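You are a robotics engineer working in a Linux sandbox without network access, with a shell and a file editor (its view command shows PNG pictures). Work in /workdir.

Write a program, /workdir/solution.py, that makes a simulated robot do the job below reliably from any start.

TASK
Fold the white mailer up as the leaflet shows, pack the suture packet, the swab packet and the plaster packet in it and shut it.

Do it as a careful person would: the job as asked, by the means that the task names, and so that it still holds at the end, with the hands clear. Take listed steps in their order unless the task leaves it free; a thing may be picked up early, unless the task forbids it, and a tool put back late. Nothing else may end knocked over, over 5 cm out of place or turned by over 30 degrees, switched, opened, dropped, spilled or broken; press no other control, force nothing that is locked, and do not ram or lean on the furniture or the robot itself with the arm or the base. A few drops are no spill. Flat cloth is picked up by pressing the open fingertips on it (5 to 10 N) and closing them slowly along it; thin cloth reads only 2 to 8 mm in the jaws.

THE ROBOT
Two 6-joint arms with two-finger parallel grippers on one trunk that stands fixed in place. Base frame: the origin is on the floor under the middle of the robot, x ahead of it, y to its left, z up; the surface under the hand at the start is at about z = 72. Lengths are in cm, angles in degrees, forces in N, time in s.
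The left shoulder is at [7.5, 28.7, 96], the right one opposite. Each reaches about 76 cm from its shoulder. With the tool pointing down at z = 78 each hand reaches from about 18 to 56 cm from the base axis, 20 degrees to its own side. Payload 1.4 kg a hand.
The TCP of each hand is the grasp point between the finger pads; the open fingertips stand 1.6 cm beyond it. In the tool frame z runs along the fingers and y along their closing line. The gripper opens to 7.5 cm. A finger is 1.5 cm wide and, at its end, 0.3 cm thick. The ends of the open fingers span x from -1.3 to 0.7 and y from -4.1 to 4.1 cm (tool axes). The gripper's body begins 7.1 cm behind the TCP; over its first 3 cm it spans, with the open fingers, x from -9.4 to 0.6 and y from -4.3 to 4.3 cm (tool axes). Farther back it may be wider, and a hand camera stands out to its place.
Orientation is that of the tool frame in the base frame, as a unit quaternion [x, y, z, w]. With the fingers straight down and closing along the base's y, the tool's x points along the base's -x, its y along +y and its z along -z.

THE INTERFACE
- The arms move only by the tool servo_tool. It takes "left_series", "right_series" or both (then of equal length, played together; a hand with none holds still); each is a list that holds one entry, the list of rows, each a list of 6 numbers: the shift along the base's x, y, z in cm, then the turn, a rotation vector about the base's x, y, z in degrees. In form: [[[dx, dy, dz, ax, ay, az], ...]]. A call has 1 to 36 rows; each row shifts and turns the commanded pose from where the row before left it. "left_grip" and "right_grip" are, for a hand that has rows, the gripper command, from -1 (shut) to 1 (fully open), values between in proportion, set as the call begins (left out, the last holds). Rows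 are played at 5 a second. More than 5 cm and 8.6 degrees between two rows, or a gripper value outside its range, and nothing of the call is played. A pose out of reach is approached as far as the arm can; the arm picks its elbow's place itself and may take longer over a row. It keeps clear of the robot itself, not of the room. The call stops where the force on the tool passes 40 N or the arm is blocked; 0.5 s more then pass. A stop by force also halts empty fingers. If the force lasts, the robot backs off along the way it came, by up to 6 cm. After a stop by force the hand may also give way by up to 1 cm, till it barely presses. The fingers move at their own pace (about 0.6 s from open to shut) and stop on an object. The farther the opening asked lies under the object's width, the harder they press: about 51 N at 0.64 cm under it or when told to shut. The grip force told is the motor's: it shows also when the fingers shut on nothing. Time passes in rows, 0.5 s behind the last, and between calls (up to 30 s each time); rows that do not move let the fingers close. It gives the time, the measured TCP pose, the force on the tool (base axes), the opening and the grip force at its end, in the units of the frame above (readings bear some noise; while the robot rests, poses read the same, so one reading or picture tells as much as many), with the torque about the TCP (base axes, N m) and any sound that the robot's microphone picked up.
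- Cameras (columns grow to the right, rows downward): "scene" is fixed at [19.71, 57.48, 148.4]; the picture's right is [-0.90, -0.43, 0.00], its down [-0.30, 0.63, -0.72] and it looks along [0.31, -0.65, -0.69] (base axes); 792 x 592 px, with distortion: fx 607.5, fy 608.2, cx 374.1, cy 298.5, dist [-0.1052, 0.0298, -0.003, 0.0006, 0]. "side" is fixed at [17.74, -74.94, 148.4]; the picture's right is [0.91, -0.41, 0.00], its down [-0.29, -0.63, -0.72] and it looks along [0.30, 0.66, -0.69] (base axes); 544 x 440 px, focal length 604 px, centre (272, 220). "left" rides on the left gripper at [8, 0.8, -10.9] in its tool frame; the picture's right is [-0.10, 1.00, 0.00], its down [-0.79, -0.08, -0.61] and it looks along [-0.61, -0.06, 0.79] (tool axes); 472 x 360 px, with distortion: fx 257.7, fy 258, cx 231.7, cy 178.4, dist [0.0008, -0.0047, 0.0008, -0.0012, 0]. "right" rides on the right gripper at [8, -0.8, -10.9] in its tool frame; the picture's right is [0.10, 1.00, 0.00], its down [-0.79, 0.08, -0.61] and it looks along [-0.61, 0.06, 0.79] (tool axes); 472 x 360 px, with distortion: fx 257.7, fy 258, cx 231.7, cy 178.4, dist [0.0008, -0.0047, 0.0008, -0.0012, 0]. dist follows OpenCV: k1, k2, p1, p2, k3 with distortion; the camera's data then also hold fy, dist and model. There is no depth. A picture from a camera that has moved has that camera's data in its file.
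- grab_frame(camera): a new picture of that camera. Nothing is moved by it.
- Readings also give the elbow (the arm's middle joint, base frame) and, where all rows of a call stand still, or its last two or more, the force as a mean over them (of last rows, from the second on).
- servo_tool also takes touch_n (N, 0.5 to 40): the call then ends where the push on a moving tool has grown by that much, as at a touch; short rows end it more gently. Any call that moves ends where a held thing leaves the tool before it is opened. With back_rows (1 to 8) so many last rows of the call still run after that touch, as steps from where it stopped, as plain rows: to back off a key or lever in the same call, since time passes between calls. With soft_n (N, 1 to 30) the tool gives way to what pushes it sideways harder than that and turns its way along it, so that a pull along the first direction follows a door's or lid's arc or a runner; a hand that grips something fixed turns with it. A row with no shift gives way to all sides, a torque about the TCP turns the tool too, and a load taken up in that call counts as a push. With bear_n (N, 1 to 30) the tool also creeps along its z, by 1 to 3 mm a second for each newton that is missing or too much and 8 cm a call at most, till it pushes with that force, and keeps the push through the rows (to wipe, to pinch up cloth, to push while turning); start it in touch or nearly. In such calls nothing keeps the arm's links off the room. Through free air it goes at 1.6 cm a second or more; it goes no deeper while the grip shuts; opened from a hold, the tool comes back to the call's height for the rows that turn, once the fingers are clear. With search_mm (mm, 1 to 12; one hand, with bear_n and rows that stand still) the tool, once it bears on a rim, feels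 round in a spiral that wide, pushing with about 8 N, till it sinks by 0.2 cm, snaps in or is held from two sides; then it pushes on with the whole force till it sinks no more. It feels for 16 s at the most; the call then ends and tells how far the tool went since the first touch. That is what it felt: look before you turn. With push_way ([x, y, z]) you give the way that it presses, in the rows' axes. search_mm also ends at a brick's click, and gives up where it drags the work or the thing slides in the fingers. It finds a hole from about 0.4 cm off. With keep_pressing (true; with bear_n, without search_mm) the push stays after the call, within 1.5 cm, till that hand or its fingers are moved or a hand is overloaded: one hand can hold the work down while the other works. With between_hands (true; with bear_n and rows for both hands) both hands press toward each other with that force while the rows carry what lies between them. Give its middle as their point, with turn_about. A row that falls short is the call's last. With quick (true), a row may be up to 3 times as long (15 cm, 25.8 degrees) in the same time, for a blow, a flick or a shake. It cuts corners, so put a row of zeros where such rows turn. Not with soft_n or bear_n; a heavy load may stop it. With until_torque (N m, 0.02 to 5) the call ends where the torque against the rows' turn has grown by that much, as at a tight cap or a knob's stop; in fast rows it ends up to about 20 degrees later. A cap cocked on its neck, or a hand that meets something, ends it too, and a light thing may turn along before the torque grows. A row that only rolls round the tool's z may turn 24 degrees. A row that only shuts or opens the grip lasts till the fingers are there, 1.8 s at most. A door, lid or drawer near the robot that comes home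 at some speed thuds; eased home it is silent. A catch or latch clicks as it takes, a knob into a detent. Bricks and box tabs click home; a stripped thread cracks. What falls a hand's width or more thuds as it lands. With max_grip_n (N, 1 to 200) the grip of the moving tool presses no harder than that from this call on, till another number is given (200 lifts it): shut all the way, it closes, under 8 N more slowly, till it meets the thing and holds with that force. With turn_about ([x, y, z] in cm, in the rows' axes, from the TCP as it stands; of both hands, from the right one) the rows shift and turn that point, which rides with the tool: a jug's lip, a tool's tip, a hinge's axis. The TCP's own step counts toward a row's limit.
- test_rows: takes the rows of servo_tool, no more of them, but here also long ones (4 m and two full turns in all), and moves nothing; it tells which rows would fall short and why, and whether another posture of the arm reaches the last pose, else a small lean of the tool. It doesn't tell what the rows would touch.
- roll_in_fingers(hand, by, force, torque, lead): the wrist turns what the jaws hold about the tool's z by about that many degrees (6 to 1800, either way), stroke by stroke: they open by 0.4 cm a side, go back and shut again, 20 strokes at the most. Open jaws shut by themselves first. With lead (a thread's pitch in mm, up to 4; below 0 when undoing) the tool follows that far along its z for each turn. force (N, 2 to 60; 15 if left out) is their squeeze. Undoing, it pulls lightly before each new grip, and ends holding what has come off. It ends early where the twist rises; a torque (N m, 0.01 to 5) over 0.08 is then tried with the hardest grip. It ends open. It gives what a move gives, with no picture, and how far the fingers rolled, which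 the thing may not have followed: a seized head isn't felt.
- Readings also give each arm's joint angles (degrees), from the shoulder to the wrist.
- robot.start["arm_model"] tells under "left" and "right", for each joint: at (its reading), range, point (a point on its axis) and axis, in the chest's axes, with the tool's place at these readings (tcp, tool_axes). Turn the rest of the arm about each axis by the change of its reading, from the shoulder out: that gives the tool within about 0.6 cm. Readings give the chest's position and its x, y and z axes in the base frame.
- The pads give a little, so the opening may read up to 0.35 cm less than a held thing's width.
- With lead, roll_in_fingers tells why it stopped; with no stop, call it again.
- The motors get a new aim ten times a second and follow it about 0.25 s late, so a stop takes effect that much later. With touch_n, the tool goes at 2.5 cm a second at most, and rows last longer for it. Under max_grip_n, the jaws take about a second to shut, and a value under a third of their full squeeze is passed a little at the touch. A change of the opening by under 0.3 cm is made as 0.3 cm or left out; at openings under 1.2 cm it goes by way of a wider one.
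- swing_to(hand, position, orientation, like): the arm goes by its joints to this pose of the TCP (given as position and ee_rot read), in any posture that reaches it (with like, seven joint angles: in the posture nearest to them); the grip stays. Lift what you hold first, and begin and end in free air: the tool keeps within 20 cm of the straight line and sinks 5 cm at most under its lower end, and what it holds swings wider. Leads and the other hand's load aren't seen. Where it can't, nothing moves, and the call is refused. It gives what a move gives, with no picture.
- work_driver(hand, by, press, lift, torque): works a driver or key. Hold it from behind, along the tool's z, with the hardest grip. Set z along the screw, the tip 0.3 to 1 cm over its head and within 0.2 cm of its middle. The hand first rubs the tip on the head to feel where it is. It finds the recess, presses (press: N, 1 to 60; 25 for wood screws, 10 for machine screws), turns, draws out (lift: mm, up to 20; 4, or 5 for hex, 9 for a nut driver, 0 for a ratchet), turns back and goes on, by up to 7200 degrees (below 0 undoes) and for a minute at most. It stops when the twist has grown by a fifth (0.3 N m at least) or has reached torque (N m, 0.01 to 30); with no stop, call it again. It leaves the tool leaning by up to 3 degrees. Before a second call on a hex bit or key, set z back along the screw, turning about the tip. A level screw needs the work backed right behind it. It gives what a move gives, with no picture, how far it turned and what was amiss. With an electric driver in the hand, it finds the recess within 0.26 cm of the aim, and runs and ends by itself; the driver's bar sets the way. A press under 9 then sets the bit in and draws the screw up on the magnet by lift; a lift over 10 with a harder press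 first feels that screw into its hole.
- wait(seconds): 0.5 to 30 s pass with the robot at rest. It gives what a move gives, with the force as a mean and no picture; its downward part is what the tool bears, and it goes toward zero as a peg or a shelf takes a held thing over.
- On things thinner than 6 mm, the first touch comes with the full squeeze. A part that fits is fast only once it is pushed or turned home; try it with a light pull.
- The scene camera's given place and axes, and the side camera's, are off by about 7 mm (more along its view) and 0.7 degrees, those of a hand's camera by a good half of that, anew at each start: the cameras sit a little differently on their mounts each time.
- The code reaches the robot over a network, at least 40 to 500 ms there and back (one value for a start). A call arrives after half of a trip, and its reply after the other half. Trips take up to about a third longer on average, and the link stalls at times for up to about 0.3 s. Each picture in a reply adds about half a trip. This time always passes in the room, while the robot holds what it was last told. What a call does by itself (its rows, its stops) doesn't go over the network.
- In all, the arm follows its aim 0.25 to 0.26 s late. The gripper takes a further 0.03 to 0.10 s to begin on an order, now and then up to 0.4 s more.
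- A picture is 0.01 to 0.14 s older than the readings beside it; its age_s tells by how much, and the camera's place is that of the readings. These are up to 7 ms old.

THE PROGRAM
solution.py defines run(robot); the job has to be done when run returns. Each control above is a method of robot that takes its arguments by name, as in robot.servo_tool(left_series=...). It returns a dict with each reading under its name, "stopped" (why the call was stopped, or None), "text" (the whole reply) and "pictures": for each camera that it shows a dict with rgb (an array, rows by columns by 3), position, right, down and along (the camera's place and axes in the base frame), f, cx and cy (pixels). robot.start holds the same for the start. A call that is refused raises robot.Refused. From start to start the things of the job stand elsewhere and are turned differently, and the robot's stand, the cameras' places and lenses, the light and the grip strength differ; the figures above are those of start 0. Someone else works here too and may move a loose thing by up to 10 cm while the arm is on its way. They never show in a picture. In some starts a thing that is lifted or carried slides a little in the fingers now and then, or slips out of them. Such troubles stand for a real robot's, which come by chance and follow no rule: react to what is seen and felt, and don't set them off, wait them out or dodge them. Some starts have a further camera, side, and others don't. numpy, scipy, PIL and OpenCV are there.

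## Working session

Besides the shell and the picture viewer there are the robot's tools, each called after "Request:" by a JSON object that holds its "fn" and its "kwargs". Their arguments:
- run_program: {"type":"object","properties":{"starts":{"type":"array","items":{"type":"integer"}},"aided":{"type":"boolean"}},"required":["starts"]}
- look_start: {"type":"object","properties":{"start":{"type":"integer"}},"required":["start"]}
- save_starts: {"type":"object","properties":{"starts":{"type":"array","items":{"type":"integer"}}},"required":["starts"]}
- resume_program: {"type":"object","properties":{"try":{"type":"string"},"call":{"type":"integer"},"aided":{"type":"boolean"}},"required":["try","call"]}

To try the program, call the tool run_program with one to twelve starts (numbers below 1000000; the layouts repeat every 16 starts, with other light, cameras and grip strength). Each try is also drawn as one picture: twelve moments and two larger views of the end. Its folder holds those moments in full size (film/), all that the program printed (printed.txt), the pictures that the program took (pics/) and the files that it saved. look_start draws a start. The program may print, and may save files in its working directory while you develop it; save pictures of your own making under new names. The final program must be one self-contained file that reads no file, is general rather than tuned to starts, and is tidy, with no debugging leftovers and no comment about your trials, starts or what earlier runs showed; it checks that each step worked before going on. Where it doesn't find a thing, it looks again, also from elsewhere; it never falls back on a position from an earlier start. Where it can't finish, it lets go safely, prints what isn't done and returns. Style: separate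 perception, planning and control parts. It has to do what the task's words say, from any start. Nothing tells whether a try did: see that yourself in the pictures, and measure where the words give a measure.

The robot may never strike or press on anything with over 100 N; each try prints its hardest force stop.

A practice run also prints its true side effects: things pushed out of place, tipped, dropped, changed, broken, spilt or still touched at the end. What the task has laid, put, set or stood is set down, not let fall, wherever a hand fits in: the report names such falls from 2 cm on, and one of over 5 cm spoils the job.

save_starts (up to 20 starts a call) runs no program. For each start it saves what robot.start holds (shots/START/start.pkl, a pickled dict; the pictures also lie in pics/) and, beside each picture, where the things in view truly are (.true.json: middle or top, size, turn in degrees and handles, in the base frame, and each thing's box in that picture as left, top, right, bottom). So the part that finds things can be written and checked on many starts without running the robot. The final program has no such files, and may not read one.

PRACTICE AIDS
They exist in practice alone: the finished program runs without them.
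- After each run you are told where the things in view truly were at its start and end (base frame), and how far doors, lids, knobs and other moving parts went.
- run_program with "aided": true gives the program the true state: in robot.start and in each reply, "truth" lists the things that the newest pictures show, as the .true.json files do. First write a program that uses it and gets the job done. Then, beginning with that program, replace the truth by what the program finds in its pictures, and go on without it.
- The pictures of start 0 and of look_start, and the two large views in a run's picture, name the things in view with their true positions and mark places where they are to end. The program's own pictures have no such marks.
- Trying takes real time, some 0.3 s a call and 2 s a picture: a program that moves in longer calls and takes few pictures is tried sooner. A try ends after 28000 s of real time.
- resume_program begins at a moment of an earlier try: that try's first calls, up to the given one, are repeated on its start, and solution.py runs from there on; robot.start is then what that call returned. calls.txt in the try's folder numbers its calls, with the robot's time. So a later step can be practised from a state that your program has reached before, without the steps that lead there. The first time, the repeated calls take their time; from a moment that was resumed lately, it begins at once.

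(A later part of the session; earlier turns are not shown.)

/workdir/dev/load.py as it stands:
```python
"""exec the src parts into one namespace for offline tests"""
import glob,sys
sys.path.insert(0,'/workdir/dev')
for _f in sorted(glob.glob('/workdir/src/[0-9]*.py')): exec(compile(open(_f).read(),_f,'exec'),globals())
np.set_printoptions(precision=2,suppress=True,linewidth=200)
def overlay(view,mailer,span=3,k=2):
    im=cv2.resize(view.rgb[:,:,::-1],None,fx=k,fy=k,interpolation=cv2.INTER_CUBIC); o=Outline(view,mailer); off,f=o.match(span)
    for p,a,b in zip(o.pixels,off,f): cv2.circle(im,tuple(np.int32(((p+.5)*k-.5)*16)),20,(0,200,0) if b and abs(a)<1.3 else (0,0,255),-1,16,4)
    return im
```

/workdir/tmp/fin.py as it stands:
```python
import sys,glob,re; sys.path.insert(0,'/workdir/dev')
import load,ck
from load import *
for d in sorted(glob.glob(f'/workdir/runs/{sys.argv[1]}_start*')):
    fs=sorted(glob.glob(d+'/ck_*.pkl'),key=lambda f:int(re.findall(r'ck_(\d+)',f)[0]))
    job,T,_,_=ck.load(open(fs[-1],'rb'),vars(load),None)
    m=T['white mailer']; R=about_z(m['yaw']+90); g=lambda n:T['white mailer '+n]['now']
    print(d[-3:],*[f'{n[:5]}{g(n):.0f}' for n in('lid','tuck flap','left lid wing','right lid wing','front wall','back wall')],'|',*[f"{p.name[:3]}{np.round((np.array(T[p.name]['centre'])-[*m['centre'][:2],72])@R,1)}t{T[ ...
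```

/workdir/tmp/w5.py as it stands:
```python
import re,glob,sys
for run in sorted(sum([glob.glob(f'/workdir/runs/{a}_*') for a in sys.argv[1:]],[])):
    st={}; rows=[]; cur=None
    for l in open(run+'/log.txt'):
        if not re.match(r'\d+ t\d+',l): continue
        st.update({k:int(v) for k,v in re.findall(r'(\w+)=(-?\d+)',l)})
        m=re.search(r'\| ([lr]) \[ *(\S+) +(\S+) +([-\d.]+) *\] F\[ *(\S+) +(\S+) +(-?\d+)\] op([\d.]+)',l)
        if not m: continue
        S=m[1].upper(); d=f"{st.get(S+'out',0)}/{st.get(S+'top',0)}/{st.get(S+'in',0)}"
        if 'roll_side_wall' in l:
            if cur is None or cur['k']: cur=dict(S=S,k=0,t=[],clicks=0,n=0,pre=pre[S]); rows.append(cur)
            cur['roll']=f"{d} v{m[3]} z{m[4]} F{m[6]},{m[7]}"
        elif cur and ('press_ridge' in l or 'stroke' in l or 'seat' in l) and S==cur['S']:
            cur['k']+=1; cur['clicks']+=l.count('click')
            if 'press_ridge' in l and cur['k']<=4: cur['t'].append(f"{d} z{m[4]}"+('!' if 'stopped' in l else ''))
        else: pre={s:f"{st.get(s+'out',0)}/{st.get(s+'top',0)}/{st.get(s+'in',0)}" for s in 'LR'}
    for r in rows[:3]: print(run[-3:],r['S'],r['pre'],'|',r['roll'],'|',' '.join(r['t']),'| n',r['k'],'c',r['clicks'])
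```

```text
truly, at the start (base frame, cm): white mailer middle [38.3, -6.4, 72.1], turned -110.0 degrees; suture packet middle [30.8, 24.3, 72.8], turned 155.0 degrees; white mailer inside top [38.7, -6.6, 72.3], turned -110.0 degrees; swab packet middle [50.4, 27.7, 72.8], turned 53.0 degrees; plaster packet middle [54.0, -43.2, 72.8], turned -11.0 degrees; white mailer right outer wall middle [34.1, -18.2, 72.1], turned to -0.0 degrees (shut 90.0, open 0.0); white mailer right back ear middle [42.4, -20.0, 72.1], turned to 0.0 degrees (shut 90.0, open 0.0); white mailer right wall top middle [33.0, -21.5, 72.1], turned to 0.0 degrees (shut 90.0, open 0.0); white mailer right front ear middle [26.6, -14.3, 72.1], turned to -0.0 degrees (shut 90.0, open 0.0); white mailer back wall middle [46.4, -9.3, 72.1], turned to -0.0 degrees (shut 90.0, open 0.0); white mailer right inner wall middle [31.8, -24.7, 72.1], turned to 0.0 degrees (shut 90.0, open 0.0); white mailer front wall middle [30.3, -3.6, 72.1], turned to 0.0 degrees (shut 90.0, open 0.0); white mailer right lid wing middle [50.8, -22.0, 72.1], turned to 0.0 degrees (shut 90.0, open 0.0); white mailer left front ear middle [34.2, 7.1, 72.1], turned to -0.0 degrees (shut 90.0, open 0.0); white mailer lid middle [54.3, -12.1, 72.1], turned to -0.0 degrees (shut 90.0, open 0.0); white mailer left outer wall middle [42.5, 5.3, 72.1], turned to -0.0 degrees (shut 90.0, open 0.0)
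truly, at the end (base frame, cm): white mailer middle [42.1, 1.2, 72.1], turned -91.0 degrees; suture packet middle [44.0, 1.5, 73.1], turned 86.0 degrees; white mailer inside top [42.5, 1.2, 72.3], turned -91.0 degrees; swab packet middle [43.7, 1.6, 74.7], turned -92.0 degrees; suture hank middle [28.8, 41.1, 75.7], turned -90.0 degrees; hank block middle [28.8, 48.5, 73.4], turned -90.0 degrees; domed lid middle [43.3, 50.0, 75.5], turned -90.0 degrees; white mailer left wall top middle [42.3, 10.2, 78.5], turned to 79.9 degrees (shut 90.0, open 0.0); white mailer left front ear middle [39.2, 10.3, 75.2], turned to 89.5 degrees (shut 90.0, open 0.0); white mailer right wall top middle [41.9, -7.8, 78.5], turned to 82.9 degrees (shut 90.0, open 0.0); white mailer left outer wall middle [42.3, 10.6, 75.3], turned to 89.7 degrees (shut 90.0, open 0.0); white mailer left inner wall middle [42.3, 9.9, 75.5], turned to 100.0 degrees (shut 90.0, open 0.0); white mailer right front ear middle [38.8, -7.7, 75.2], turned to 89.5 degrees (shut 90.0, open 0.0); white mailer right outer wall middle [41.8, -8.1, 75.3], turned to 89.6 degrees (shut 90.0, open 0.0); white mailer left back ear middle [45.3, 10.2, 75.1], turned to 89.5 degrees (shut 90.0, open 0.0); white mailer right inner wall middle [41.9, -7.4, 75.4], turned to 96.4 degrees (shut 90.0, open 0.0)
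truly, parts that move: white mailer right outer wall turns from 90 (shut) to 0 (open) degrees: -0 at the start, -2.6 to 90.4 on the way, 89.6 at the end; white mailer right back ear turns from 90 (shut) to 0 (open) degrees: 0 at the start, -11.4 to 146.1 on the way, 89.5 at the end; white mailer right wall top turns from 90 (shut) to 0 (open) degrees: 0 at the start, -5.4 to 97.9 on the way, 82.9 at the end; white mailer right front ear turns from 90 (shut) to 0 (open) degrees: -0 at the start, -1.5 to 163.7 on the way, 89.5 at the end; white mailer back wall turns from 90 (shut) to 0 (open) degrees: -0 at the start, -0.1 to 142.5 on the way, 91.1 at the end; white mailer right inner wall turns from 90 (shut) to 0 (open) degrees: 0 at the start, 0 to 109.1 on the way, 96.4 at the end; white mailer front wall turns from 90 (shut) to 0 (open) degrees: 0 at the start, 0 to 135.1 on the way, 89.2 at the end; white mailer right lid wing turns from 90 (shut) to 0 (open) degrees: 0 at the start, 0 to 172 on the way, 92.6 at the end
DONE

start 168: the program ran to its end; ended at 1389 s after 545 calls; force stops 0; side effects: none; picture: runs/072_start168/film.png
truly, at the start (base frame, cm): white mailer middle [42.1, -14.9, 72.1], turned -74.0 degrees; suture packet middle [33.6, 25.2, 72.8], turned -100.0 degrees; white mailer inside top [42.5, -14.8, 72.3], turned -74.0 degrees; swab packet middle [52.8, 10.4, 72.8], turned -84.0 degrees; plaster packet middle [39.6, -47.2, 72.8], turned 67.0 degrees; white mailer right front ear middle [37.2, -28.2, 72.1], turned to -0.0 degrees (shut 90.0, open 0.0); white mailer right wall top middle [46.5, -30.3, 72.1], turned to -0.0 degrees (shut 90.0, open 0.0); white mailer right inner wall middle [47.5, -33.6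, 72.1], turned to -0.0 degrees (shut 90.0, open 0.0); white mailer right outer wall middle [45.6, -27.0, 72.1], turned to -0.0 degrees (shut 90.0, open 0.0); white mailer left inner wall middle [36.8, 3.7, 72.1], turned to -0.0 degrees (shut 90.0, open 0.0); white mailer left wall top middle [37.7, 0.4, 72.1], turned to -0.0 degrees (shut 90.0, open 0.0); white mailer front wall middle [33.9, -17.3, 72.1], turned to 0.0 degrees (shut 90.0, open 0.0); white mailer right back ear middle [53.4, -23.6, 72.2], turned to -0.0 degrees (shut 90.0, open 0.0); white mailer left outer wall middle [38.7, -2.9, 72.1], turned to -0.0 degrees (shut 90.0, open 0.0); white mailer left front ear middle [30.9, -6.3, 72.1], turned to -0.0 degrees (shut 90.0, open 0.0); white mailer left back ear middle [47.1, -1.7, 72.2], turned to 0.0 degrees (shut 90.0, open 0.0)
truly, at the end (base frame, cm): white mailer middle [41.6, 0.4, 72.1], turned -88.0 degrees; suture packet middle [43.6, 1.0, 73.1], turned -88.0 degrees; white mailer inside top [42.0, 0.4, 72.3], turned -88.0 degrees; swab packet middle [43.2, 0.7, 74.7], turned -89.0 degrees; plaster packet middle [43.0, 0.3, 76.3], turned 92.0 degrees; suture hank middle [28.8, 41.1, 75.7], turned -90.0 degrees; suture hank middle [28.8, 44.1, 75.7], turned -90.0 degrees; suture hank middle [28.8, 47.1, 75.7], turned -90.0 degrees; suture hank middle [28.8, 50.1, 75.7], turned -90.0 degrees; hank block middle [28.8, 48.5, 73.4], turned -90.0 degrees; suture hank middle [28.8, 53.1, 75.7], turned -90.0 degrees; domed lid middle [43.3, 50.0, 75.5], turned -90.0 degrees; white mailer left wall top middle [41.3, 9.4, 78.4], turned to 94.6 degrees (shut 90.0, open 0.0); white mailer right wall top middle [41.9, -8.6, 78.4], turned to 92.9 degrees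 (shut 90.0, open 0.0); white mailer left front ear middle [38.3, 9.3, 75.2], turned to 89.5 degrees (shut 90.0, open 0.0); white mailer left outer wall middle [41.3, 9.8, 75.3], turned to 89.6 degrees (shut 90.0, open 0.0)
truly, parts that move: white mailer right front ear turns from 90 (shut) to 0 (open) degrees: -0 at the start, -6.5 to 164.8 on the way, 89.5 at the end; white mailer right wall top turns from 90 (shut) to 0 (open) degrees: -0 at the start, -5.3 to 97.9 on the way, 92.9 at the end; white mailer right inner wall turns from 90 (shut) to 0 (open) degrees: -0 at the start, -0 to 104.5 on the way, 86.4 at the end; white mailer right outer wall turns from 90 (shut) to 0 (open) degrees: -0 at the start, -2.9 to 90.4 on the way, 89.6 at the end; white mailer left inner wall turns from 90 (shut) to 0 (open) degrees: -0 at the start, -0 to 109.6 on the way, 84.7 at the end; white mailer left wall top turns from 90 (shut) to 0 (open) degrees: -0 at the start, -5.4 to 94.8 on the way, 94.6 at the end; white mailer front wall turns from 90 (shut) to 0 (open) degrees: 0 at the start, 0 to 138.1 on the way, 89.2 at the end; white mailer right back ear turns from 90 (shut) to 0 (open) degrees: -0 at the start, -6.1 to 141.8 on the way, 89.5 at the end
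moving the suture packet aside: the suture packet is not in the fingers
DONE

start 169: the program ran to its end; ended at 1223 s after 507 calls; force stops 0; side effects: none; picture: runs/072_start169/film.png
truly, at the start (base frame, cm): white mailer middle [39.3, 10.5, 72.1], turned -95.0 degrees; suture packet middle [41.1, 48.0, 72.8], turned -169.0 degrees; white mailer inside top [39.7, 10.5, 72.3], turned -95.0 degrees; swab packet middle [64.5, 25.7, 72.8], turned 40.0 degrees; plaster packet middle [42.7, -30.7, 72.8], turned -121.0 degrees; white mailer right front ear middle [29.9, -0.1, 72.1], turned to -0.0 degrees (shut 90.0, open 0.0); white mailer right outer wall middle [38.2, -2.0, 72.1], turned to -0.0 degrees (shut 90.0, open 0.0); white mailer right wall top middle [37.9, -5.4, 72.1], turned to 0.0 degrees (shut 90.0, open 0.0); white mailer right inner wall middle [37.6, -8.8, 72.1], turned to 0.0 degrees (shut 90.0, open 0.0); white mailer left inner wall middle [41.0, 29.8, 72.1], turned to 0.0 degrees (shut 90.0, open 0.0); white mailer left front ear middle [31.9, 22.6, 72.1], turned to -0.0 degrees (shut 90.0, open 0.0); white mailer front wall middle [30.8, 11.3, 72.1], turned to -0.0 degrees (shut 90.0, open 0.0); white mailer left wall top middle [40.7, 26.4, 72.1], turned to 0.0 degrees (shut 90.0, open 0.0); white mailer left outer wall middle [40.4, 23.0, 72.1], turned to -0.0 degrees (shut 90.0, open 0.0); white mailer right back ear middle [46.7, -1.6, 72.1], turned to 0.0 degrees (shut 90.0, open 0.0); white mailer left back ear middle [48.7, 21.1, 72.1], turned to 0.0 degrees (shut 90.0, open 0.0)
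truly, at the end (base frame, cm): white mailer middle [42.2, 1.3, 72.1], turned -90.0 degrees; suture packet middle [44.5, 1.8, 73.1], turned 89.0 degrees; white mailer inside top [42.6, 1.3, 72.3], turned -90.0 degrees; swab packet middle [43.9, 1.7, 74.7], turned -90.0 degrees; plaster packet middle [43.5, 0.3, 76.3], turned -89.0 degrees; white mailer left wall top middle [42.2, 10.3, 78.4], turned to 94.0 degrees (shut 90.0, open 0.0); suture hank middle [38.8, 56.1, 75.7], turned -90.0 degrees; white mailer left front ear middle [39.2, 10.3, 75.2], turned to 89.5 degrees (shut 90.0, open 0.0); white mailer right wall top middle [42.1, -7.7, 78.4], turned to 93.0 degrees (shut 90.0, open 0.0); white mailer left outer wall middle [42.2, 10.6, 75.3], turned to 89.6 degrees (shut 90.0, open 0.0); white mailer left inner wall middle [42.2, 9.9, 75.3], turned to 85.3 degrees (shut 90.0, open 0.0); white mailer left lid wing middle [42.3, 9.4, 75.9], turned to 92.5 degrees (shut 90.0, open 0.0); suture hank middle [38.8, 59.1, 75.7], turned -90.0 degrees; white mailer right front ear middle [39.1, -7.7, 75.2], turned to 89.5 degrees (shut 90.0, open 0.0); white mailer right outer wall middle [42.1, -8.1, 75.3], turned to 89.6 degrees (shut 90.0, open 0.0); white mailer left back ear middle [45.2, 10.3, 75.1], turned to 89.5 degrees (shut 90.0, open 0.0)
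truly, parts that move: white mailer right front ear turns from 90 (shut) to 0 (open) degrees: -0 at the start, -2.4 to 163.3 on the way, 89.5 at the end; white mailer right outer wall turns from 90 (shut) to 0 (open) degrees: -0 at the start, -2.8 to 90.4 on the way, 89.6 at the end; white mailer right wall top turns from 90 (shut) to 0 (open) degrees: 0 at the start, -5.4 to 98.2 on the way, 93 at the end; white mailer right inner wall turns from 90 (shut) to 0 (open) degrees: 0 at the start, 0 to 107.6 on the way, 86.3 at the end; white mailer left inner wall turns from 90 (shut) to 0 (open) degrees: 0 at the start, 0 to 111.1 on the way, 85.3 at the end; white mailer left front ear turns from 90 (shut) to 0 (open) degrees: -0 at the start, -2.3 to 157.3 on the way, 89.5 at the end; white mailer front wall turns from 90 (shut) to 0 (open) degrees: -0 at the start, -0 to 135.5 on the way, 89.2 at the end; white mailer left wall top turns from 90 (shut) to 0 (open) degrees: 0 at the start, -5.4 to 94.2 on the way, 94 at the end
DONE

start 170: the program ran to its end; ended at 1339 s after 555 calls; force stops 0; side effects: none; picture: runs/072_start170/film.png
truly, at the start (base frame, cm): white mailer middle [39.2, -7.0, 72.1], turned -89.0 degrees; suture packet middle [35.2, 26.6, 72.8], turned 143.0 degrees; white mailer inside top [39.6, -7.0, 72.3], turned -89.0 degrees; swab packet middle [55.9, 17.0, 72.8], turned -37.0 degrees; plaster packet middle [63.1, -27.2, 72.8], turned -47.0 degrees; white mailer left inner wall middle [39.0, 12.4, 72.1], turned to 0.0 degrees (shut 90.0, open 0.0); white mailer left wall top middle [39.0, 9.0, 72.1], turned to 0.0 degrees (shut 90.0, open 0.0); white mailer left front ear middle [30.7, 4.3, 72.1],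 turned to -0.0 degrees (shut 90.0, open 0.0); white mailer right front ear middle [30.9, -18.5, 72.1], turned to -0.0 degrees (shut 90.0, open 0.0); white mailer front wall middle [30.7, -7.1, 72.1], turned to 0.0 degrees (shut 90.0, open 0.0); white mailer left outer wall middle [39.1, 5.5, 72.1], turned to -0.0 degrees (shut 90.0, open 0.0); white mailer right outer wall middle [39.3, -19.5, 72.1], turned to -0.0 degrees (shut 90.0, open 0.0); white mailer right wall top middle [39.3, -23.0, 72.1], turned to 0.0 degrees (shut 90.0, open 0.0); white mailer right inner wall middle [39.4, -26.4, 72.1], turned to 0.0 degrees (shut 90.0, open 0.0); white mailer right back ear middle [47.7, -18.3, 72.1], turned to 0.0 degrees (shut 90.0, open 0.0); white mailer left back ear middle [47.5, 4.4, 72.1], turned to 0.0 degrees (shut 90.0, open 0.0)
truly, at the end (base frame, cm): white mailer middle [42.4, 1.8, 72.1], turned -89.0 degrees; swab packet middle [44.1, 2.6, 74.7], turned -90.0 degrees; plaster packet middle [43.6, 1.7, 76.3], turned 90.0 degrees; suture hank middle [33.8, 41.1, 75.7], turned -90.0 degrees; suture hank middle [33.8, 44.1, 75.7], turned -90.0 degrees; suture hank middle [33.8, 47.1, 75.7], turned -90.0 degrees; hank block middle [33.8, 48.5, 73.4], turned -90.0 degrees; white mailer left wall top middle [42.3, 10.8, 78.4], turned to 93.6 degrees (shut 90.0, open 0.0); white mailer left front ear middle [39.2, 10.8, 75.2], turned to 89.5 degrees (shut 90.0, open 0.0); white mailer left outer wall middle [42.3, 11.2, 75.3], turned to 89.6 degrees (shut 90.0, open 0.0); domed lid middle [48.3, 50.0, 75.5], turned -90.0 degrees; white mailer right wall top middle [42.5, -7.2, 78.4], turned to 92.6 degrees (shut 90.0, open 0.0); white mailer left inner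 wall middle [42.3, 10.4, 75.3], turned to 85.8 degrees (shut 90.0, open 0.0); white mailer left lid wing middle [42.4, 9.9, 75.9], turned to 92.4 degrees (shut 90.0, open 0.0); white mailer right front ear middle [39.4, -7.2, 75.2], turned to 89.5 degrees (shut 90.0, open 0.0); white mailer right outer wall middle [42.5, -7.5, 75.3], turned to 89.6 degrees (shut 90.0, open 0.0)
truly, parts that move: white mailer left inner wall turns from 90 (shut) to 0 (open) degrees: 0 at the start, 0 to 128.9 on the way, 85.8 at the end; white mailer left wall top turns from 90 (shut) to 0 (open) degrees: 0 at the start, -5.2 to 94.8 on the way, 93.6 at the end; white mailer left front ear turns from 90 (shut) to 0 (open) degrees: -0 at the start, -1.6 to 160.5 on the way, 89.5 at the end; white mailer right front ear turns from 90 (shut) to 0 (open) degrees: -0 at the start, -1.6 to 163.5 on the way, 89.5 at the end; white mailer front wall turns from 90 (shut) to 0 (open) degrees: 0 at the start, 0 to 135.2 on the way, 89.2 at the end; white mailer left outer wall turns from 90 (shut) to 0 (open) degrees: -0 at the start, -1.6 to 90.4 on the way, 89.6 at the end; white mailer right outer wall turns from 90 (shut) to 0 (open) degrees: -0 at the start, -2.9 to 90.4 on the way, 89.6 at the end; white mailer right wall top turns from 90 (shut) to 0 (open) degrees: 0 at the start, -4.8 to 99.1 on the way, 92.6 at the end
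DONE

start 171: the program ran to its end; ended at 1206 s after 494 calls; force stops 0; side effects: none; picture: runs/072_start171/film.png
truly, at the start (base frame, cm): white mailer middle [44.1, -11.8, 72.1], turned -88.0 degrees; suture packet middle [49.0, 23.5, 72.8], turned 33.0 degrees; white mailer inside top [44.5, -11.8, 72.3], turned -88.0 degrees; swab packet middle [56.5, 11.1, 72.8], turned 153.0 degrees; plaster packet middle [56.6, -41.6, 72.8], turned 8.0 degrees; suture hank middle [43.8, 42.1, 75.7], turned -90.0 degrees; suture hank middle [43.8, 45.1, 75.7], turned -90.0 degrees; suture hank middle [43.8, 39.1, 75.7], turned -90.0 degrees; suture hank middle [43.8, 48.1, 75.7], turned -90.0 degrees; suture hank middle [43.8, 36.1, 75.7], turned -90.0 degrees; suture hank middle [43.8, 51.1, 75.7], turned -90.0 degrees; white mailer right front ear middle [36.0, -23.4, 72.1], turned to -0.0 degrees (shut 90.0, open 0.0); hank block middle [43.8, 43.5, 73.4], turned -90.0 degrees; white mailer front wall middle [35.6, -12.0, 72.1], turned to -0.0 degrees (shut 90.0, open 0.0); white mailer right outer wall middle [44.5, -24.3, 72.1], turned to -0.0 degrees (shut 90.0, open 0.0); white mailer right wall top middle [44.6, -27.8, 72.1], turned to 0.0 degrees (shut 90.0, open 0.0)
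truly, at the end (base frame, cm): white mailer middle [41.5, -0.1, 72.1], turned -94.0 degrees; suture packet middle [43.7, -0.7, 73.1], turned -97.0 degrees; white mailer inside top [41.9, -0.2, 72.3], turned -94.0 degrees; swab packet middle [43.0, -0.2, 74.7], turned 84.0 degrees; plaster packet middle [42.4, -1.1, 76.3], turned 86.0 degrees; suture hank middle [43.8, 39.1, 75.7], turned -90.0 degrees; suture hank middle [43.8, 42.1, 75.7], turned -90.0 degrees; suture hank middle [43.8, 45.1, 75.7], turned -90.0 degrees; suture hank middle [43.8, 48.1, 75.7], turned -90.0 degrees; hank block middle [43.8, 43.5, 73.4], turned -90.0 degrees; suture hank middle [43.8, 51.1, 75.7], turned -90.0 degrees; white mailer right wall top middle [40.8, -9.1, 78.4], turned to 92.9 degrees (shut 90.0, open 0.0); white mailer left wall top middle [42.1, 8.9, 78.5], turned to 81.5 degrees (shut 90.0, open 0.0); white mailer right front ear middle [37.7, -8.9, 75.2], turned to 89.5 degrees (shut 90.0, open 0.0); white mailer right outer wall middle [40.8, -9.5, 75.3], turned to 89.6 degrees (shut 90.0, open 0.0); white mailer left outer wall middle [42.2, 9.2, 75.3], turned to 89.6 degrees (shut 90.0, open 0.0)
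truly, parts that move: white mailer right front ear turns from 90 (shut) to 0 (open) degrees: -0 at the start, -1.3 to 170.2 on the way, 89.5 at the end; white mailer front wall turns from 90 (shut) to 0 (open) degrees: -0 at the start, -0 to 128.5 on the way, 89.2 at the end; white mailer right outer wall turns from 90 (shut) to 0 (open) degrees: -0 at the start, -2.7 to 90.4 on the way, 89.6 at the end; white mailer right wall top turns from 90 (shut) to 0 (open) degrees: 0 at the start, -5.4 to 97.9 on the way, 92.9 at the end; white mailer right inner wall turns from 90 (shut) to 0 (open) degrees: 0 at the start, 0 to 105.4 on the way, 86.4 at the end; white mailer left wall top turns from 90 (shut) to 0 (open) degrees: 0 at the start, -5.4 to 98.1 on the way, 81.5 at the end; white mailer left inner wall turns from 90 (shut) to 0 (open) degrees: 0 at the start, 0 to 110.3 on the way, 97.8 at the end; white mailer left outer wall turns from 90 (shut) to 0 (open) degrees: -0 at the start, -1.6 to 90.4 on the way, 89.6 at the end
DONE

start 172: the program ran to its end; ended at 1701 s after 690 calls; force stops 1, the hardest at 40 N; side effects: none; picture: runs/072_start172/film.png
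truly, at the start (base frame, cm): white mailer middle [49.3, -17.7, 72.1], turned 16.0 degrees; suture packet middle [40.4, 18.5, 72.8], turned -80.0 degrees; white mailer inside top [49.2, -17.3, 72.3], turned 16.0 degrees; swab packet middle [55.3, 22.5, 72.8], turned 41.0 degrees; plaster packet middle [45.5, -42.3, 72.8], turned -144.0 degrees; white mailer tuck flap middle [42.4, 6.3, 72.1], turned to -0.0 degrees (shut 90.0, open 0.0); white mailer left lid wing middle [34.5, -4.3, 72.1], turned to 0.0 degrees (shut 90.0, open 0.0); white mailer lid middle [44.6, -1.4, 72.1], turned to -0.0 degrees (shut 90.0, open 0.0); white mailer left inner wall middle [30.7, -23.1, 72.1], turned to -0.0 degrees (shut 90.0, open 0.0); white mailer left back ear middle [36.1, -12.8, 72.1], turned to 0.0 degrees (shut 90.0, open 0.0); white mailer left wall top middle [34.0, -22.1, 72.1], turned to -0.0 degrees (shut 90.0, open 0.0); white mailer left outer wall middle [37.3, -21.2, 72.1], turned to -0.0 degrees (shut 90.0, open 0.0); white mailer back wall middle [47.0, -9.4, 72.1], turned to -0.0 degrees (shut 90.0, open 0.0); white mailer left front ear middle [40.8, -28.9, 72.1], turned to -0.0 degrees (shut 90.0, open 0.0); white mailer right lid wing middle [54.7, 1.5, 72.1], turned to 0.0 degrees (shut 90.0, open 0.0); white mailer front wall middle [51.7, -25.9, 72.1], turned to 0.0 degrees (shut 90.0, open 0.0)
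truly, at the end (base frame, cm): white mailer middle [42.2, 0.0, 72.1], turned -88.0 degrees; suture packet middle [44.0, 0.1, 73.1], turned -89.0 degrees; white mailer inside top [42.6, 0.0, 72.3], turned -88.0 degrees; swab packet middle [43.5, 0.1, 74.7], turned -89.0 degrees; plaster packet middle [43.3, -0.1, 76.3], turned -89.0 degrees; white mailer left wall top middle [41.9, 9.0, 78.5], turned to 80.4 degrees (shut 90.0, open 0.0); white mailer right wall top middle [42.4, -9.0, 78.4], turned to 93.3 degrees (shut 90.0, open 0.0); hank block middle [38.8, 53.5, 73.4], turned -90.0 degrees; white mailer left front ear middle [38.8, 8.9, 75.2], turned to 89.5 degrees (shut 90.0, open 0.0); white mailer right front ear middle [39.4, -9.1, 75.2], turned to 89.5 degrees (shut 90.0, open 0.0); white mailer left outer wall middle [41.9, 9.3, 75.3], turned to 89.6 degrees (shut 90.0, open 0.0); white mailer left inner wall middle [41.9, 8.6, 75.5], turned to 98.9 degrees (shut 90.0, open 0.0); white mailer right outer wall middle [42.5, -9.4, 75.3], turned to 89.6 degrees (shut 90.0, open 0.0); white mailer left lid wing middle [42.0, 8.1, 75.9], turned to 93.3 degrees (shut 90.0, open 0.0); white mailer right inner wall middle [42.4, -8.6, 75.3], turned to 86.1 degrees (shut 90.0, open 0.0); white mailer right lid wing middle [42.5, -8.1, 75.9], turned to 93.0 degrees (shut 90.0, open 0.0)
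truly, parts that move: white mailer tuck flap turns from 90 (shut) to 0 (open) degrees: -0 at the start, -0 to 131.8 on the way, 88.3 at the end; white mailer left lid wing turns from 90 (shut) to 0 (open) degrees: 0 at the start, -7.8 to 172 on the way, 93.3 at the end; white mailer lid turns from 90 (shut) to 0 (open) degrees: -0 at the start, -18.2 to 91.3 on the way, 91.3 at the end; white mailer left inner wall turns from 90 (shut) to 0 (open) degrees: -0 at the start, -0 to 113.7 on the way, 98.9 at the end; white mailer left back ear turns from 90 (shut) to 0 (open) degrees: 0 at the start, -11.5 to 148.9 on the way, 89.5 at the end; white mailer left wall top turns from 90 (shut) to 0 (open) degrees: -0 at the start, -5.5 to 98.3 on the way, 80.4 at the end; white mailer left outer wall turns from 90 (shut) to 0 (open) degrees: -0 at the start, -1.7 to 90.4 on the way, 89.6 at the end; white mailer back wall turns from 90 (shut) to 0 (open) degrees: -0 at the start, -0.1 to 142.6 on the way, 91.2 at the end
DONE

start 173: the program ran to its end; ended at 1536 s after 597 calls; force stops 1, the hardest at 40 N; side effects: none; picture: runs/072_start173/film.png
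truly, at the start (base frame, cm): white mailer middle [36.0, -3.9, 72.1], turned -109.0 degrees; suture packet middle [47.2, 28.4, 72.8], turned 91.0 degrees; white mailer inside top [36.4, -4.0, 72.3], turned -109.0 degrees; swab packet middle [31.7, 24.3, 72.8], turned -169.0 degrees; plaster packet middle [48.3, -36.0, 72.8], turned 153.0 degrees; white mailer right outer wall middle [32.0, -15.7, 72.1], turned to -0.0 degrees (shut 90.0, open 0.0); white mailer right wall top middle [30.9, -19.0, 72.1], turned to 0.0 degrees (shut 90.0, open 0.0); white mailer right back ear middle [40.4, -17.3, 72.1], turned to 0.0 degrees (shut 90.0, open 0.0); white mailer left inner wall middle [42.2, 14.5, 72.1], turned to 0.0 degrees (shut 90.0, open 0.0); white mailer left wall top middle [41.1, 11.3, 72.1], turned to 0.0 degrees (shut 90.0, open 0.0); white mailer left front ear middle [31.7, 9.6, 72.1], turned to -0.0 degrees (shut 90.0, open 0.0); white mailer right inner wall middle [29.8, -22.3, 72.1], turned to 0.0 degrees (shut 90.0, open 0.0); white mailer left outer wall middle [40.0, 8.0, 72.1], turned to -0.0 degrees (shut 90.0, open 0.0); white mailer right front ear middle [24.4, -12.0, 72.1], turned to -0.0 degrees (shut 90.0, open 0.0); white mailer right lid wing middle [48.8, -19.3, 72.1], turned to 0.0 degrees (shut 90.0, open 0.0); white mailer back wall middle [44.2, -6.6, 72.1], turned to -0.0 degrees (shut 90.0, open 0.0)
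truly, at the end (base frame, cm): white mailer middle [41.0, 0.8, 72.1], turned -91.0 degrees; suture packet middle [42.9, 1.1, 73.1], turned 88.0 degrees; white mailer inside top [41.4, 0.8, 72.3], turned -91.0 degrees; swab packet middle [42.3, 1.1, 74.7], turned 89.0 degrees; plaster packet middle [42.4, 0.1, 76.3], turned -92.0 degrees; hank block middle [33.8, 53.5, 73.4], turned -90.0 degrees; white mailer left wall top middle [41.3, 9.8, 78.4], turned to 93.1 degrees (shut 90.0, open 0.0); white mailer right wall top middle [40.8, -8.2, 78.4], turned to 93.4 degrees (shut 90.0, open 0.0); white mailer left front ear middle [38.2, 9.9, 75.2], turned to 89.5 degrees (shut 90.0, open 0.0); white mailer left outer wall middle [41.3, 10.2, 75.3], turned to 89.6 degrees (shut 90.0, open 0.0); white mailer right front ear middle [37.8, -8.1, 75.2], turned to 89.5 degrees (shut 90.0, open 0.0); white mailer left inner wall middle [41.3, 9.4, 75.3], turned to 86.3 degrees (shut 90.0, open 0.0); white mailer left lid wing middle [41.4, 8.9, 75.9], turned to 93.1 degrees (shut 90.0, open 0.0); white mailer right outer wall middle [40.8, -8.5, 75.3], turned to 89.6 degrees (shut 90.0, open 0.0); white mailer right inner wall middle [40.8, -7.8, 75.3], turned to 85.9 degrees (shut 90.0, open 0.0); white mailer right lid wing middle [41.0, -7.3, 75.9], turned to 93.1 degrees (shut 90.0, open 0.0)
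truly, parts that move: white mailer right outer wall turns from 90 (shut) to 0 (open) degrees: -0 at the start, -2.8 to 90.4 on the way, 89.6 at the end; white mailer right wall top turns from 90 (shut) to 0 (open) degrees: 0 at the start, -5.2 to 94.3 on the way, 93.4 at the end; white mailer right back ear turns from 90 (shut) to 0 (open) degrees: 0 at the start, -3.3 to 146.3 on the way, 89.5 at the end; white mailer left inner wall turns from 90 (shut) to 0 (open) degrees: 0 at the start, 0 to 140.4 on the way, 86.3 at the end; white mailer left wall top turns from 90 (shut) to 0 (open) degrees: 0 at the start, -5.3 to 98.3 on the way, 93.1 at the end; white mailer left front ear turns from 90 (shut) to 0 (open) degrees: -0 at the start, -2.6 to 159.4 on the way, 89.5 at the end; white mailer right inner wall turns from 90 (shut) to 0 (open) degrees: 0 at the start, 0 to 111.4 on the way, 85.9 at the end; white mailer left outer wall turns from 90 (shut) to 0 (open) degrees: -0 at the start, -1.6 to 90.5 on the way, 89.6 at the end
DONE

start 174: the program ran to its end; ended at 1259 s after 524 calls; force stops 0; side effects: none; picture: runs/072_start174/film.png
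truly, at the start (base frame, cm): white mailer middle [35.9, 0.8, 72.1], turned 35.0 degrees; suture packet middle [53.6, 23.8, 72.8], turned 65.0 degrees; white mailer inside top [35.6, 1.1, 72.3], turned 35.0 degrees; swab packet middle [40.7, 32.4, 72.8], turned -175.0 degrees; plaster packet middle [33.4, -43.9, 72.8], turned -75.0 degrees; white mailer left front ear middle [31.3, -12.6, 72.1], turned to -0.0 degrees (shut 90.0, open 0.0); white mailer left outer wall middle [25.6, -6.3, 72.1], turned to -0.0 degrees (shut 90.0, open 0.0); white mailer front wall middle [40.7, -6.2, 72.1], turned to 0.0 degrees (shut 90.0, open 0.0); white mailer left wall top middle [22.7, -8.3, 72.1], turned to -0.0 degrees (shut 90.0, open 0.0); white mailer right lid wing middle [34.9, 20.7, 72.1], turned to 0.0 degrees (shut 90.0, open 0.0); white mailer left inner wall middle [19.9, -10.2, 72.1], turned to -0.0 degrees (shut 90.0, open 0.0); white mailer left back ear middle [21.7, 1.3, 72.1], turned to 0.0 degrees (shut 90.0, open 0.0); white mailer lid middle [26.2, 14.7, 72.1], turned to -0.0 degrees (shut 90.0, open 0.0); white mailer right back ear middle [40.4, 14.2, 72.1], turned to 0.0 degrees (shut 90.0, open 0.0); white mailer tuck flap middle [21.7, 21.3, 72.1], turned to -0.0 degrees (shut 90.0, open 0.0); white mailer back wall middle [31.0, 7.8, 72.1], turned to -0.0 degrees (shut 90.0, open 0.0)
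truly, at the end (base frame, cm): white mailer middle [41.8, 1.4, 72.1], turned -93.0 degrees; suture packet middle [43.9, 1.7, 73.1], turned 86.0 degrees; white mailer inside top [42.2, 1.4, 72.3], turned -93.0 degrees; swab packet middle [43.4, 2.0, 74.7], turned 88.0 degrees; plaster packet middle [42.8, 1.3, 76.3], turned 88.0 degrees; suture hank middle [28.8, 41.1, 75.7], turned -90.0 degrees; suture hank middle [28.8, 44.1, 75.7], turned -90.0 degrees; suture hank middle [28.8, 47.1, 75.7], turned -90.0 degrees; suture hank middle [28.8, 50.1, 75.7], turned -90.0 degrees; hank block middle [28.8, 48.5, 73.4], turned -90.0 degrees; suture hank middle [28.8, 53.1, 75.7], turned -90.0 degrees; domed lid middle [43.3, 50.0, 75.5], turned -90.0 degrees; white mailer left wall top middle [42.2, 10.5, 78.5], turned to 82.2 degrees (shut 90.0, open 0.0); white mailer left front ear middle [39.2, 10.6, 75.2], turned to 89.5 degrees (shut 90.0, open 0.0); white mailer right wall top middle [41.4, -7.6, 78.5], turned to 88.5 degrees (shut 90.0, open 0.0); white mailer left outer wall middle [42.3, 10.8, 75.3], turned to 89.6 degrees (shut 90.0, open 0.0)
truly, parts that move: white mailer left front ear turns from 90 (shut) to 0 (open) degrees: -0 at the start, -1.6 to 160 on the way, 89.5 at the end; white mailer left outer wall turns from 90 (shut) to 0 (open) degrees: -0 at the start, -1.4 to 90.4 on the way, 89.6 at the end; white mailer front wall turns from 90 (shut) to 0 (open) degrees: 0 at the start, 0 to 135.2 on the way, 89.2 at the end; white mailer left wall top turns from 90 (shut) to 0 (open) degrees: -0 at the start, -5.1 to 98.2 on the way, 82.2 at the end; white mailer right lid wing turns from 90 (shut) to 0 (open) degrees: 0 at the start, -1.3 to 172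 on the way, 92.5 at the end; white mailer left inner wall turns from 90 (shut) to 0 (open) degrees: -0 at the start, -0 to 107.9 on the way, 97.1 at the end; white mailer left back ear turns from 90 (shut) to 0 (open) degrees: 0 at the start, -2.3 to 142.2 on the way, 89.5 at the end; white mailer lid turns from 90 (shut) to 0 (open) degrees: -0 at the start, -17.2 to 91.3 on the way, 91.3 at the end
DONE

start 175: the program ran to its end; ended at 1249 s after 519 calls; force stops 0; side effects: none; picture: runs/072_start175/film.png
truly, at the start (base frame, cm): white mailer middle [34.0, 6.9, 72.1], turned -90.0 degrees; suture packet middle [25.6, 37.1, 72.8], turned -93.0 degrees; white mailer inside top [34.4, 6.9, 72.3], turned -90.0 degrees; swab packet middle [53.2, 36.1, 72.8], turned 165.0 degrees; plaster packet middle [35.8, -24.4, 72.8], turned 148.0 degrees; white mailer right front ear middle [25.6, -4.5, 72.1], turned to -0.0 degrees (shut 90.0, open 0.0); white mailer front wall middle [25.5, 6.9, 72.1], turned to 0.0 degrees (shut 90.0, open 0.0); white mailer right outer wall middle [34.0, -5.6, 72.1], turned to -0.0 degrees (shut 90.0, open 0.0); white mailer right wall top middle [34.0, -9.1, 72.1], turned to 0.0 degrees (shut 90.0, open 0.0); white mailer right inner wall middle [34.0, -12.5, 72.1], turned to 0.0 degrees (shut 90.0, open 0.0); white mailer right back ear middle [42.4, -4.4, 72.1], turned to 0.0 degrees (shut 90.0, open 0.0); white mailer left inner wall middle [33.9, 26.3, 72.1], turned to 0.0 degrees (shut 90.0, open 0.0); white mailer back wall middle [42.5, 7.0, 72.1], turned to -0.0 degrees (shut 90.0, open 0.0); white mailer left front ear middle [25.5, 18.3, 72.1], turned to -0.0 degrees (shut 90.0, open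 0.0); white mailer left wall top middle [33.9, 22.9, 72.1], turned to 0.0 degrees (shut 90.0, open 0.0); white mailer left outer wall middle [33.9, 19.4, 72.1], turned to -0.0 degrees (shut 90.0, open 0.0)
truly, at the end (base frame, cm): white mailer middle [40.7, 1.8, 72.1], turned -89.0 degrees; suture packet middle [42.7, 1.6, 73.1], turned 90.0 degrees; white mailer inside top [41.1, 1.8, 72.3], turned -89.0 degrees; swab packet middle [42.3, 2.0, 74.7], turned 89.0 degrees; plaster packet middle [42.2, 1.7, 76.3], turned -88.0 degrees; suture hank middle [28.8, 51.1, 75.7], turned -90.0 degrees; suture hank middle [28.8, 54.1, 75.7], turned -90.0 degrees; white mailer left wall top middle [40.6, 10.8, 78.5], turned to 79.8 degrees (shut 90.0, open 0.0); suture hank middle [28.8, 57.1, 75.7], turned -90.0 degrees; white mailer left front ear middle [37.5, 10.8, 75.2], turned to 89.5 degrees (shut 90.0, open 0.0); white mailer left outer wall middle [40.6, 11.1, 75.3], turned to 89.7 degrees (shut 90.0, open 0.0); white mailer right wall top middle [40.8, -7.2, 78.4], turned to 93.6 degrees (shut 90.0, open 0.0); white mailer left inner wall middle [40.6, 10.5, 75.5], turned to 100.1 degrees (shut 90.0, open 0.0); white mailer left lid wing middle [40.7, 9.9, 75.9], turned to 92.4 degrees (shut 90.0, open 0.0); suture hank middle [28.8, 60.1, 75.7], turned -90.0 degrees; white mailer right front ear middle [37.8, -7.3, 75.2], turned to 89.5 degrees (shut 90.0, open 0.0)
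truly, parts that move: white mailer right front ear turns from 90 (shut) to 0 (open) degrees: -0 at the start, -0 to 163.3 on the way, 89.5 at the end; white mailer front wall turns from 90 (shut) to 0 (open) degrees: 0 at the start, 0 to 132.4 on the way, 89.2 at the end; white mailer right outer wall turns from 90 (shut) to 0 (open) degrees: -0 at the start, -3.3 to 90.4 on the way, 89.6 at the end; white mailer right wall top turns from 90 (shut) to 0 (open) degrees: 0 at the start, -5.4 to 98.1 on the way, 93.6 at the end; white mailer right inner wall turns from 90 (shut) to 0 (open) degrees: 0 at the start, 0 to 110.1 on the way, 85.8 at the end; white mailer right back ear turns from 90 (shut) to 0 (open) degrees: 0 at the start, -12.1 to 141.1 on the way, 89.5 at the end; white mailer left inner wall turns from 90 (shut) to 0 (open) degrees: 0 at the start, 0 to 123.3 on the way, 100.1 at the end; white mailer back wall turns from 90 (shut) to 0 (open) degrees: -0 at the start, -0.1 to 143 on the way, 91.2 at the end
DONE
```

```bash
cd /workdir; cp -r src tmp/src_ctx24; python3 tmp/fin.py 072; python3 tmp/w5.py 072 | sort -k2,2 -s; grep -H -E "TROUBLE|WRONG|LOST|passed its" runs/072_*/log.txt | cut -c1-220
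```

```text
164 lid91 tuck 88 left 93 right92 front89 back 91 | sut[2.3 0.2 1.1]t0 swa[2.1 0.4 2.7]t0 pla[ 1.2 -0.2  4.3]t0 seen 179
165 lid91 tuck 88 left 93 right93 front89 back 91 | sut[2.  0.  1.1]t0 swa[1.6 0.1 2.7]t0 pla[ 1.5 -0.8  4.3]t0 seen 180
166 lid91 tuck 88 left 93 right92 front89 back 91 | sut[2.3 0.1 1.1]t0 swa[1.9 0.4 2.7]t0 pla[ 1.1 -0.9  4.3]t0 seen 181
167 lid91 tuck 88 left 93 right93 front89 back 91 | sut[1.9 0.3 1.1]t0 swa[1.6 0.4 2.7]t0 pla[ 1.2 -0.8  4.3]t0 seen 178
168 lid91 tuck 88 left 93 right93 front89 back 91 | sut[2.  0.5 1.1]t0 swa[1.6 0.2 2.7]t0 pla[ 1.4 -0.1  4.3]t0 seen 181
169 lid91 tuck 88 left 92 right93 front89 back 91 | sut[2.3 0.5 1.1]t0 swa[1.7 0.4 2.7]t0 pla[ 1.3 -1.   4.3]t0 seen 179
170 lid91 tuck 88 left 92 right93 front89 back 91 | sut[2.2 0.6 1.1]t0 swa[1.7 0.8 2.7]t0 pla[ 1.2 -0.1  4.3]t0 seen 179
171 lid91 tuck 88 left 93 right92 front89 back 91 | sut[ 2.2 -0.4  1.1]t0 swa[1.5 0.  2.7]t0 pla[ 1.  -0.9  4.3]t0 seen 179
172 lid91 tuck 88 left 93 right93 front89 back 91 | sut[1.8 0.  1.1]t0 swa[1.3 0.1 2.7]t0 pla[ 1.1 -0.1  4.3]t0 seen 182
173 lid91 tuck 88 left 93 right93 front89 back 91 | sut[1.9 0.3 1.1]t0 swa[1.3 0.3 2.7]t0 pla[ 1.4 -0.7  4.3]t0 seen 179
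174 lid91 tuck 88 left 92 right92 front89 back 91 | sut[2.1 0.4 1.1]t0 swa[1.6 0.7 2.7]t0 pla[ 1.  -0.   4.3]t0 seen 179
175 lid91 tuck 88 left 92 right93 front89 back 91 | sut[ 2.  -0.2  1.1]t0 swa[1.6 0.2 2.7]t0 pla[ 1.5 -0.1  4.3]t0 seen 179
164 L 31/2/19 | 90/7/31 v9.6 z6.2 F-9,-6 | 90/38/82 z3.5 88/90/47 z2.4 88/98/44 z3.9! 88/98/50 z4.2! | n 21 c 2
165 L 30/3/22 | 90/11/39 v9.5 z5.7 F-6,-5 | 90/25/95 z3.9 87/80/59 z3. 87/82/59 z3.6 87/96/62 z3.7 | n 18 c 2
166 L 27/2/22 | 90/12/40 v9.6 z5.7 F-9,-6 | 90/22/98 z3.9 88/83/59 z2.8 88/88/59 z3.5 88/98/59 z3.8 | n 16 c 2
167 L 27/2/22 | 90/11/38 v9.5 z5.6 F-6,-5 | 90/22/99 z3.6 83/38/92 z2.6 86/24/113 z3.4 86/24/121 z3.6 | n 44 c 2
168 L 30/1/22 | 90/10/38 v9.8 z5.6 F-9,-7 | 90/21/100 z3.5 85/71/60 z2.6 85/67/71 z3.4 87/72/75 z3.6 | n 37 c 2
169 L 28/2/21 | 90/11/39 v9.4 z5.6 F-8,-6 | 90/19/101 z3.7 86/74/64 z2.4 86/76/64 z3.3 86/79/69 z4.2! | n 35 c 2
170 L 28/2/22 | 90/9/36 v9.6 z5.6 F-5,-4 | 90/38/85 z3.5 83/38/92 z2.3 86/21/115 z3.2 86/21/122 z3.5 | n 71 c 0
170 L 90/77/103 | 90/77/103 v9.6 z5. F-5,-2 | 90/81/99 z3. 90/95/86 z1.9 90/95/86 z2.5 90/95/86 z2.4! | n 10 c 2
171 L 29/1/22 | 90/9/36 v9.7 z5.8 F-8,-5 | 90/22/100 z3.7 87/78/60 z2.8 87/85/57 z3.5 89/98/60 z3.6 | n 21 c 2
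172 L 31/3/21 | 90/12/40 v9.7 z5.6 F-9,-8 | 90/31/90 z3.9 85/68/62 z2.8 85/63/76 z3.6 87/63/84 z3.9 | n 39 c 2
173 L 28/2/22 | 90/10/37 v9.5 z5.7 F-7,-6 | 90/25/96 z3.6 83/25/106 z2.6 87/11/125 z3.3 89/4/139 z3.6 | n 59 c 2
174 L 30/1/22 | 90/12/40 v9.6 z5.6 F-7,-6 | 90/27/93 z3.9 88/84/56 z2.7 88/86/56 z3.4 88/98/60 z3.6 | n 18 c 2
175 L 30/3/21 | 90/9/37 v9.4 z5.8 F-11,-9 | 90/26/94 z3.7 84/54/77 z2.7 84/44/95 z3.4 87/36/108 z3.8 | n 49 c 2
164 R 27/2/21 | 90/13/40 v9.7 z5.8 F-6,-5 | 90/20/99 z3.9 87/75/67 z3. 87/80/57 z3.7 87/80/64 z4.7! | n 31 c 2
165 R 29/2/21 | 90/11/39 v9.6 z5.5 F-7,-5 | 90/24/95 z3.6 90/36/91 z2.8 87/78/60 z3.4 87/80/67 z3.7 | n 63 c 0
165 R 51/46/68 | 90/40/68 v9.6 z5. F-4,-2 | 90/74/71 z3.1 88/80/67 z2.2 88/80/67 z3.2 88/92/70 z3.3 | n 62 c 2
166 R 28/2/21 | 90/14/41 v9.6 z5.5 F-9,-4 | 90/25/94 z3.9 87/77/63 z3. 87/82/55 z3.7 87/87/66 z3.9 | n 19 c 2
167 R 30/2/20 | 90/14/41 v9.6 z5.5 F-7,-5 | 90/28/92 z3.8 87/81/58 z2.8 87/81/55 z3.5 87/97/61 z3.7 | n 16 c 2
168 R 29/2/21 | 90/14/41 v9.4 z5.5 F-8,-4 | 90/26/94 z3.9 88/80/62 z2.8 88/80/59 z3.7 88/93/63 z3.9 | n 21 c 2
169 R 29/2/20 | 90/15/41 v9.5 z5.6 F-7,-5 | 90/25/95 z3.7 90/98/47 z2.5 90/98/49 z3.3 90/98/56 z3.6 | n 19 c 2
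170 R 30/2/18 | 90/18/37 v9.5 z5.6 F-9,-5 | 88/92/31 z3.5 88/92/31 z2.8 88/98/35 z3.6 88/98/42 z3.9 | n 19 c 2
171 R 27/2/21 | 90/15/42 v9.5 z5.6 F-7,-6 | 90/29/92 z3.8 87/80/61 z2.8 87/80/58 z3.5 87/93/63 z3.8 | n 18 c 2
172 R 28/2/21 | 90/13/41 v9.5 z5.7 F-6,-5 | 90/24/94 z3.9 85/73/58 z3. 85/70/66 z3.7 85/67/76 z4. | n 87 c 0
172 R 51/38/70 | 86/34/70 v9.9 z5.1 F-5,-1 | 84/58/70 z3.6 84/49/80 z2.7 84/36/99 z3.6 86/30/109 z3.7 | n 64 c 2
173 R 30/1/20 | 90/13/39 v9.7 z5.6 F-6,-4 | 90/23/96 z3.8 87/73/67 z2.8 87/78/59 z3.5 87/81/66 z3.8 | n 43 c 0
173 R 89/69/109 | 89/69/109 v9.7 z5.1 F-5,-1 | 89/81/98 z3.4 89/94/86 z2.5 89/94/86 z2.8 89/94/86 z2.4 | n 9 c 2
174 R 29/2/21 | 90/14/42 v9.5 z5.5 F-8,-5 | 90/29/90 z3.8 87/81/58 z2.7 87/81/54 z3.5 87/97/59 z3.6 | n 17 c 2
175 R 28/2/21 | 90/15/42 v9.6 z5.4 F-8,-5 | 90/24/97 z3.6 87/81/59 z2.8 87/81/59 z3.6 87/98/62 z3.8 | n 18 c 2
runs/072_start164/log.txt:346 t875 follow<stroke_side_wall box 41.9 -0.1 -2 | front=90 | r [-1.3  9.4  0.8] F[ 1 -1 -3] op2.0 stopped:stopped in row 2 (right hand): the force on the tool passed its limit at 40 N (the rea
runs/072_start165/log.txt:59 TROUBLE the plaster packet is not in the fingers
runs/072_start167/log.txt:208 SEEN 1v 0.4s 0.70/339 d 0.07 -0.09 -0.5 back62+16 WRONG 
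runs/072_start168/log.txt:59 TROUBLE the suture packet is not in the fingers
runs/072_start172/log.txt:409 t1028 follow<stroke_side_wall box 40.9 -0.0 -5 | Rin=112 | r [-1.   9.3  0.6] F[ 2 -2 -6] op2.0 stopped:stopped in row 2 (right hand): the force on the tool passed its limit at 40 N (the rea
runs/072_start173/log.txt:300 t798 follow<seat_side_wall box 41.8 0.1 0 | Rin=106 | r [-1.2  9.5  0.5] F[-1  2 -2] op2.6 stopped:stopped in row 2 (right hand): the force on the tool passed its limit at 40 N (the readings
```

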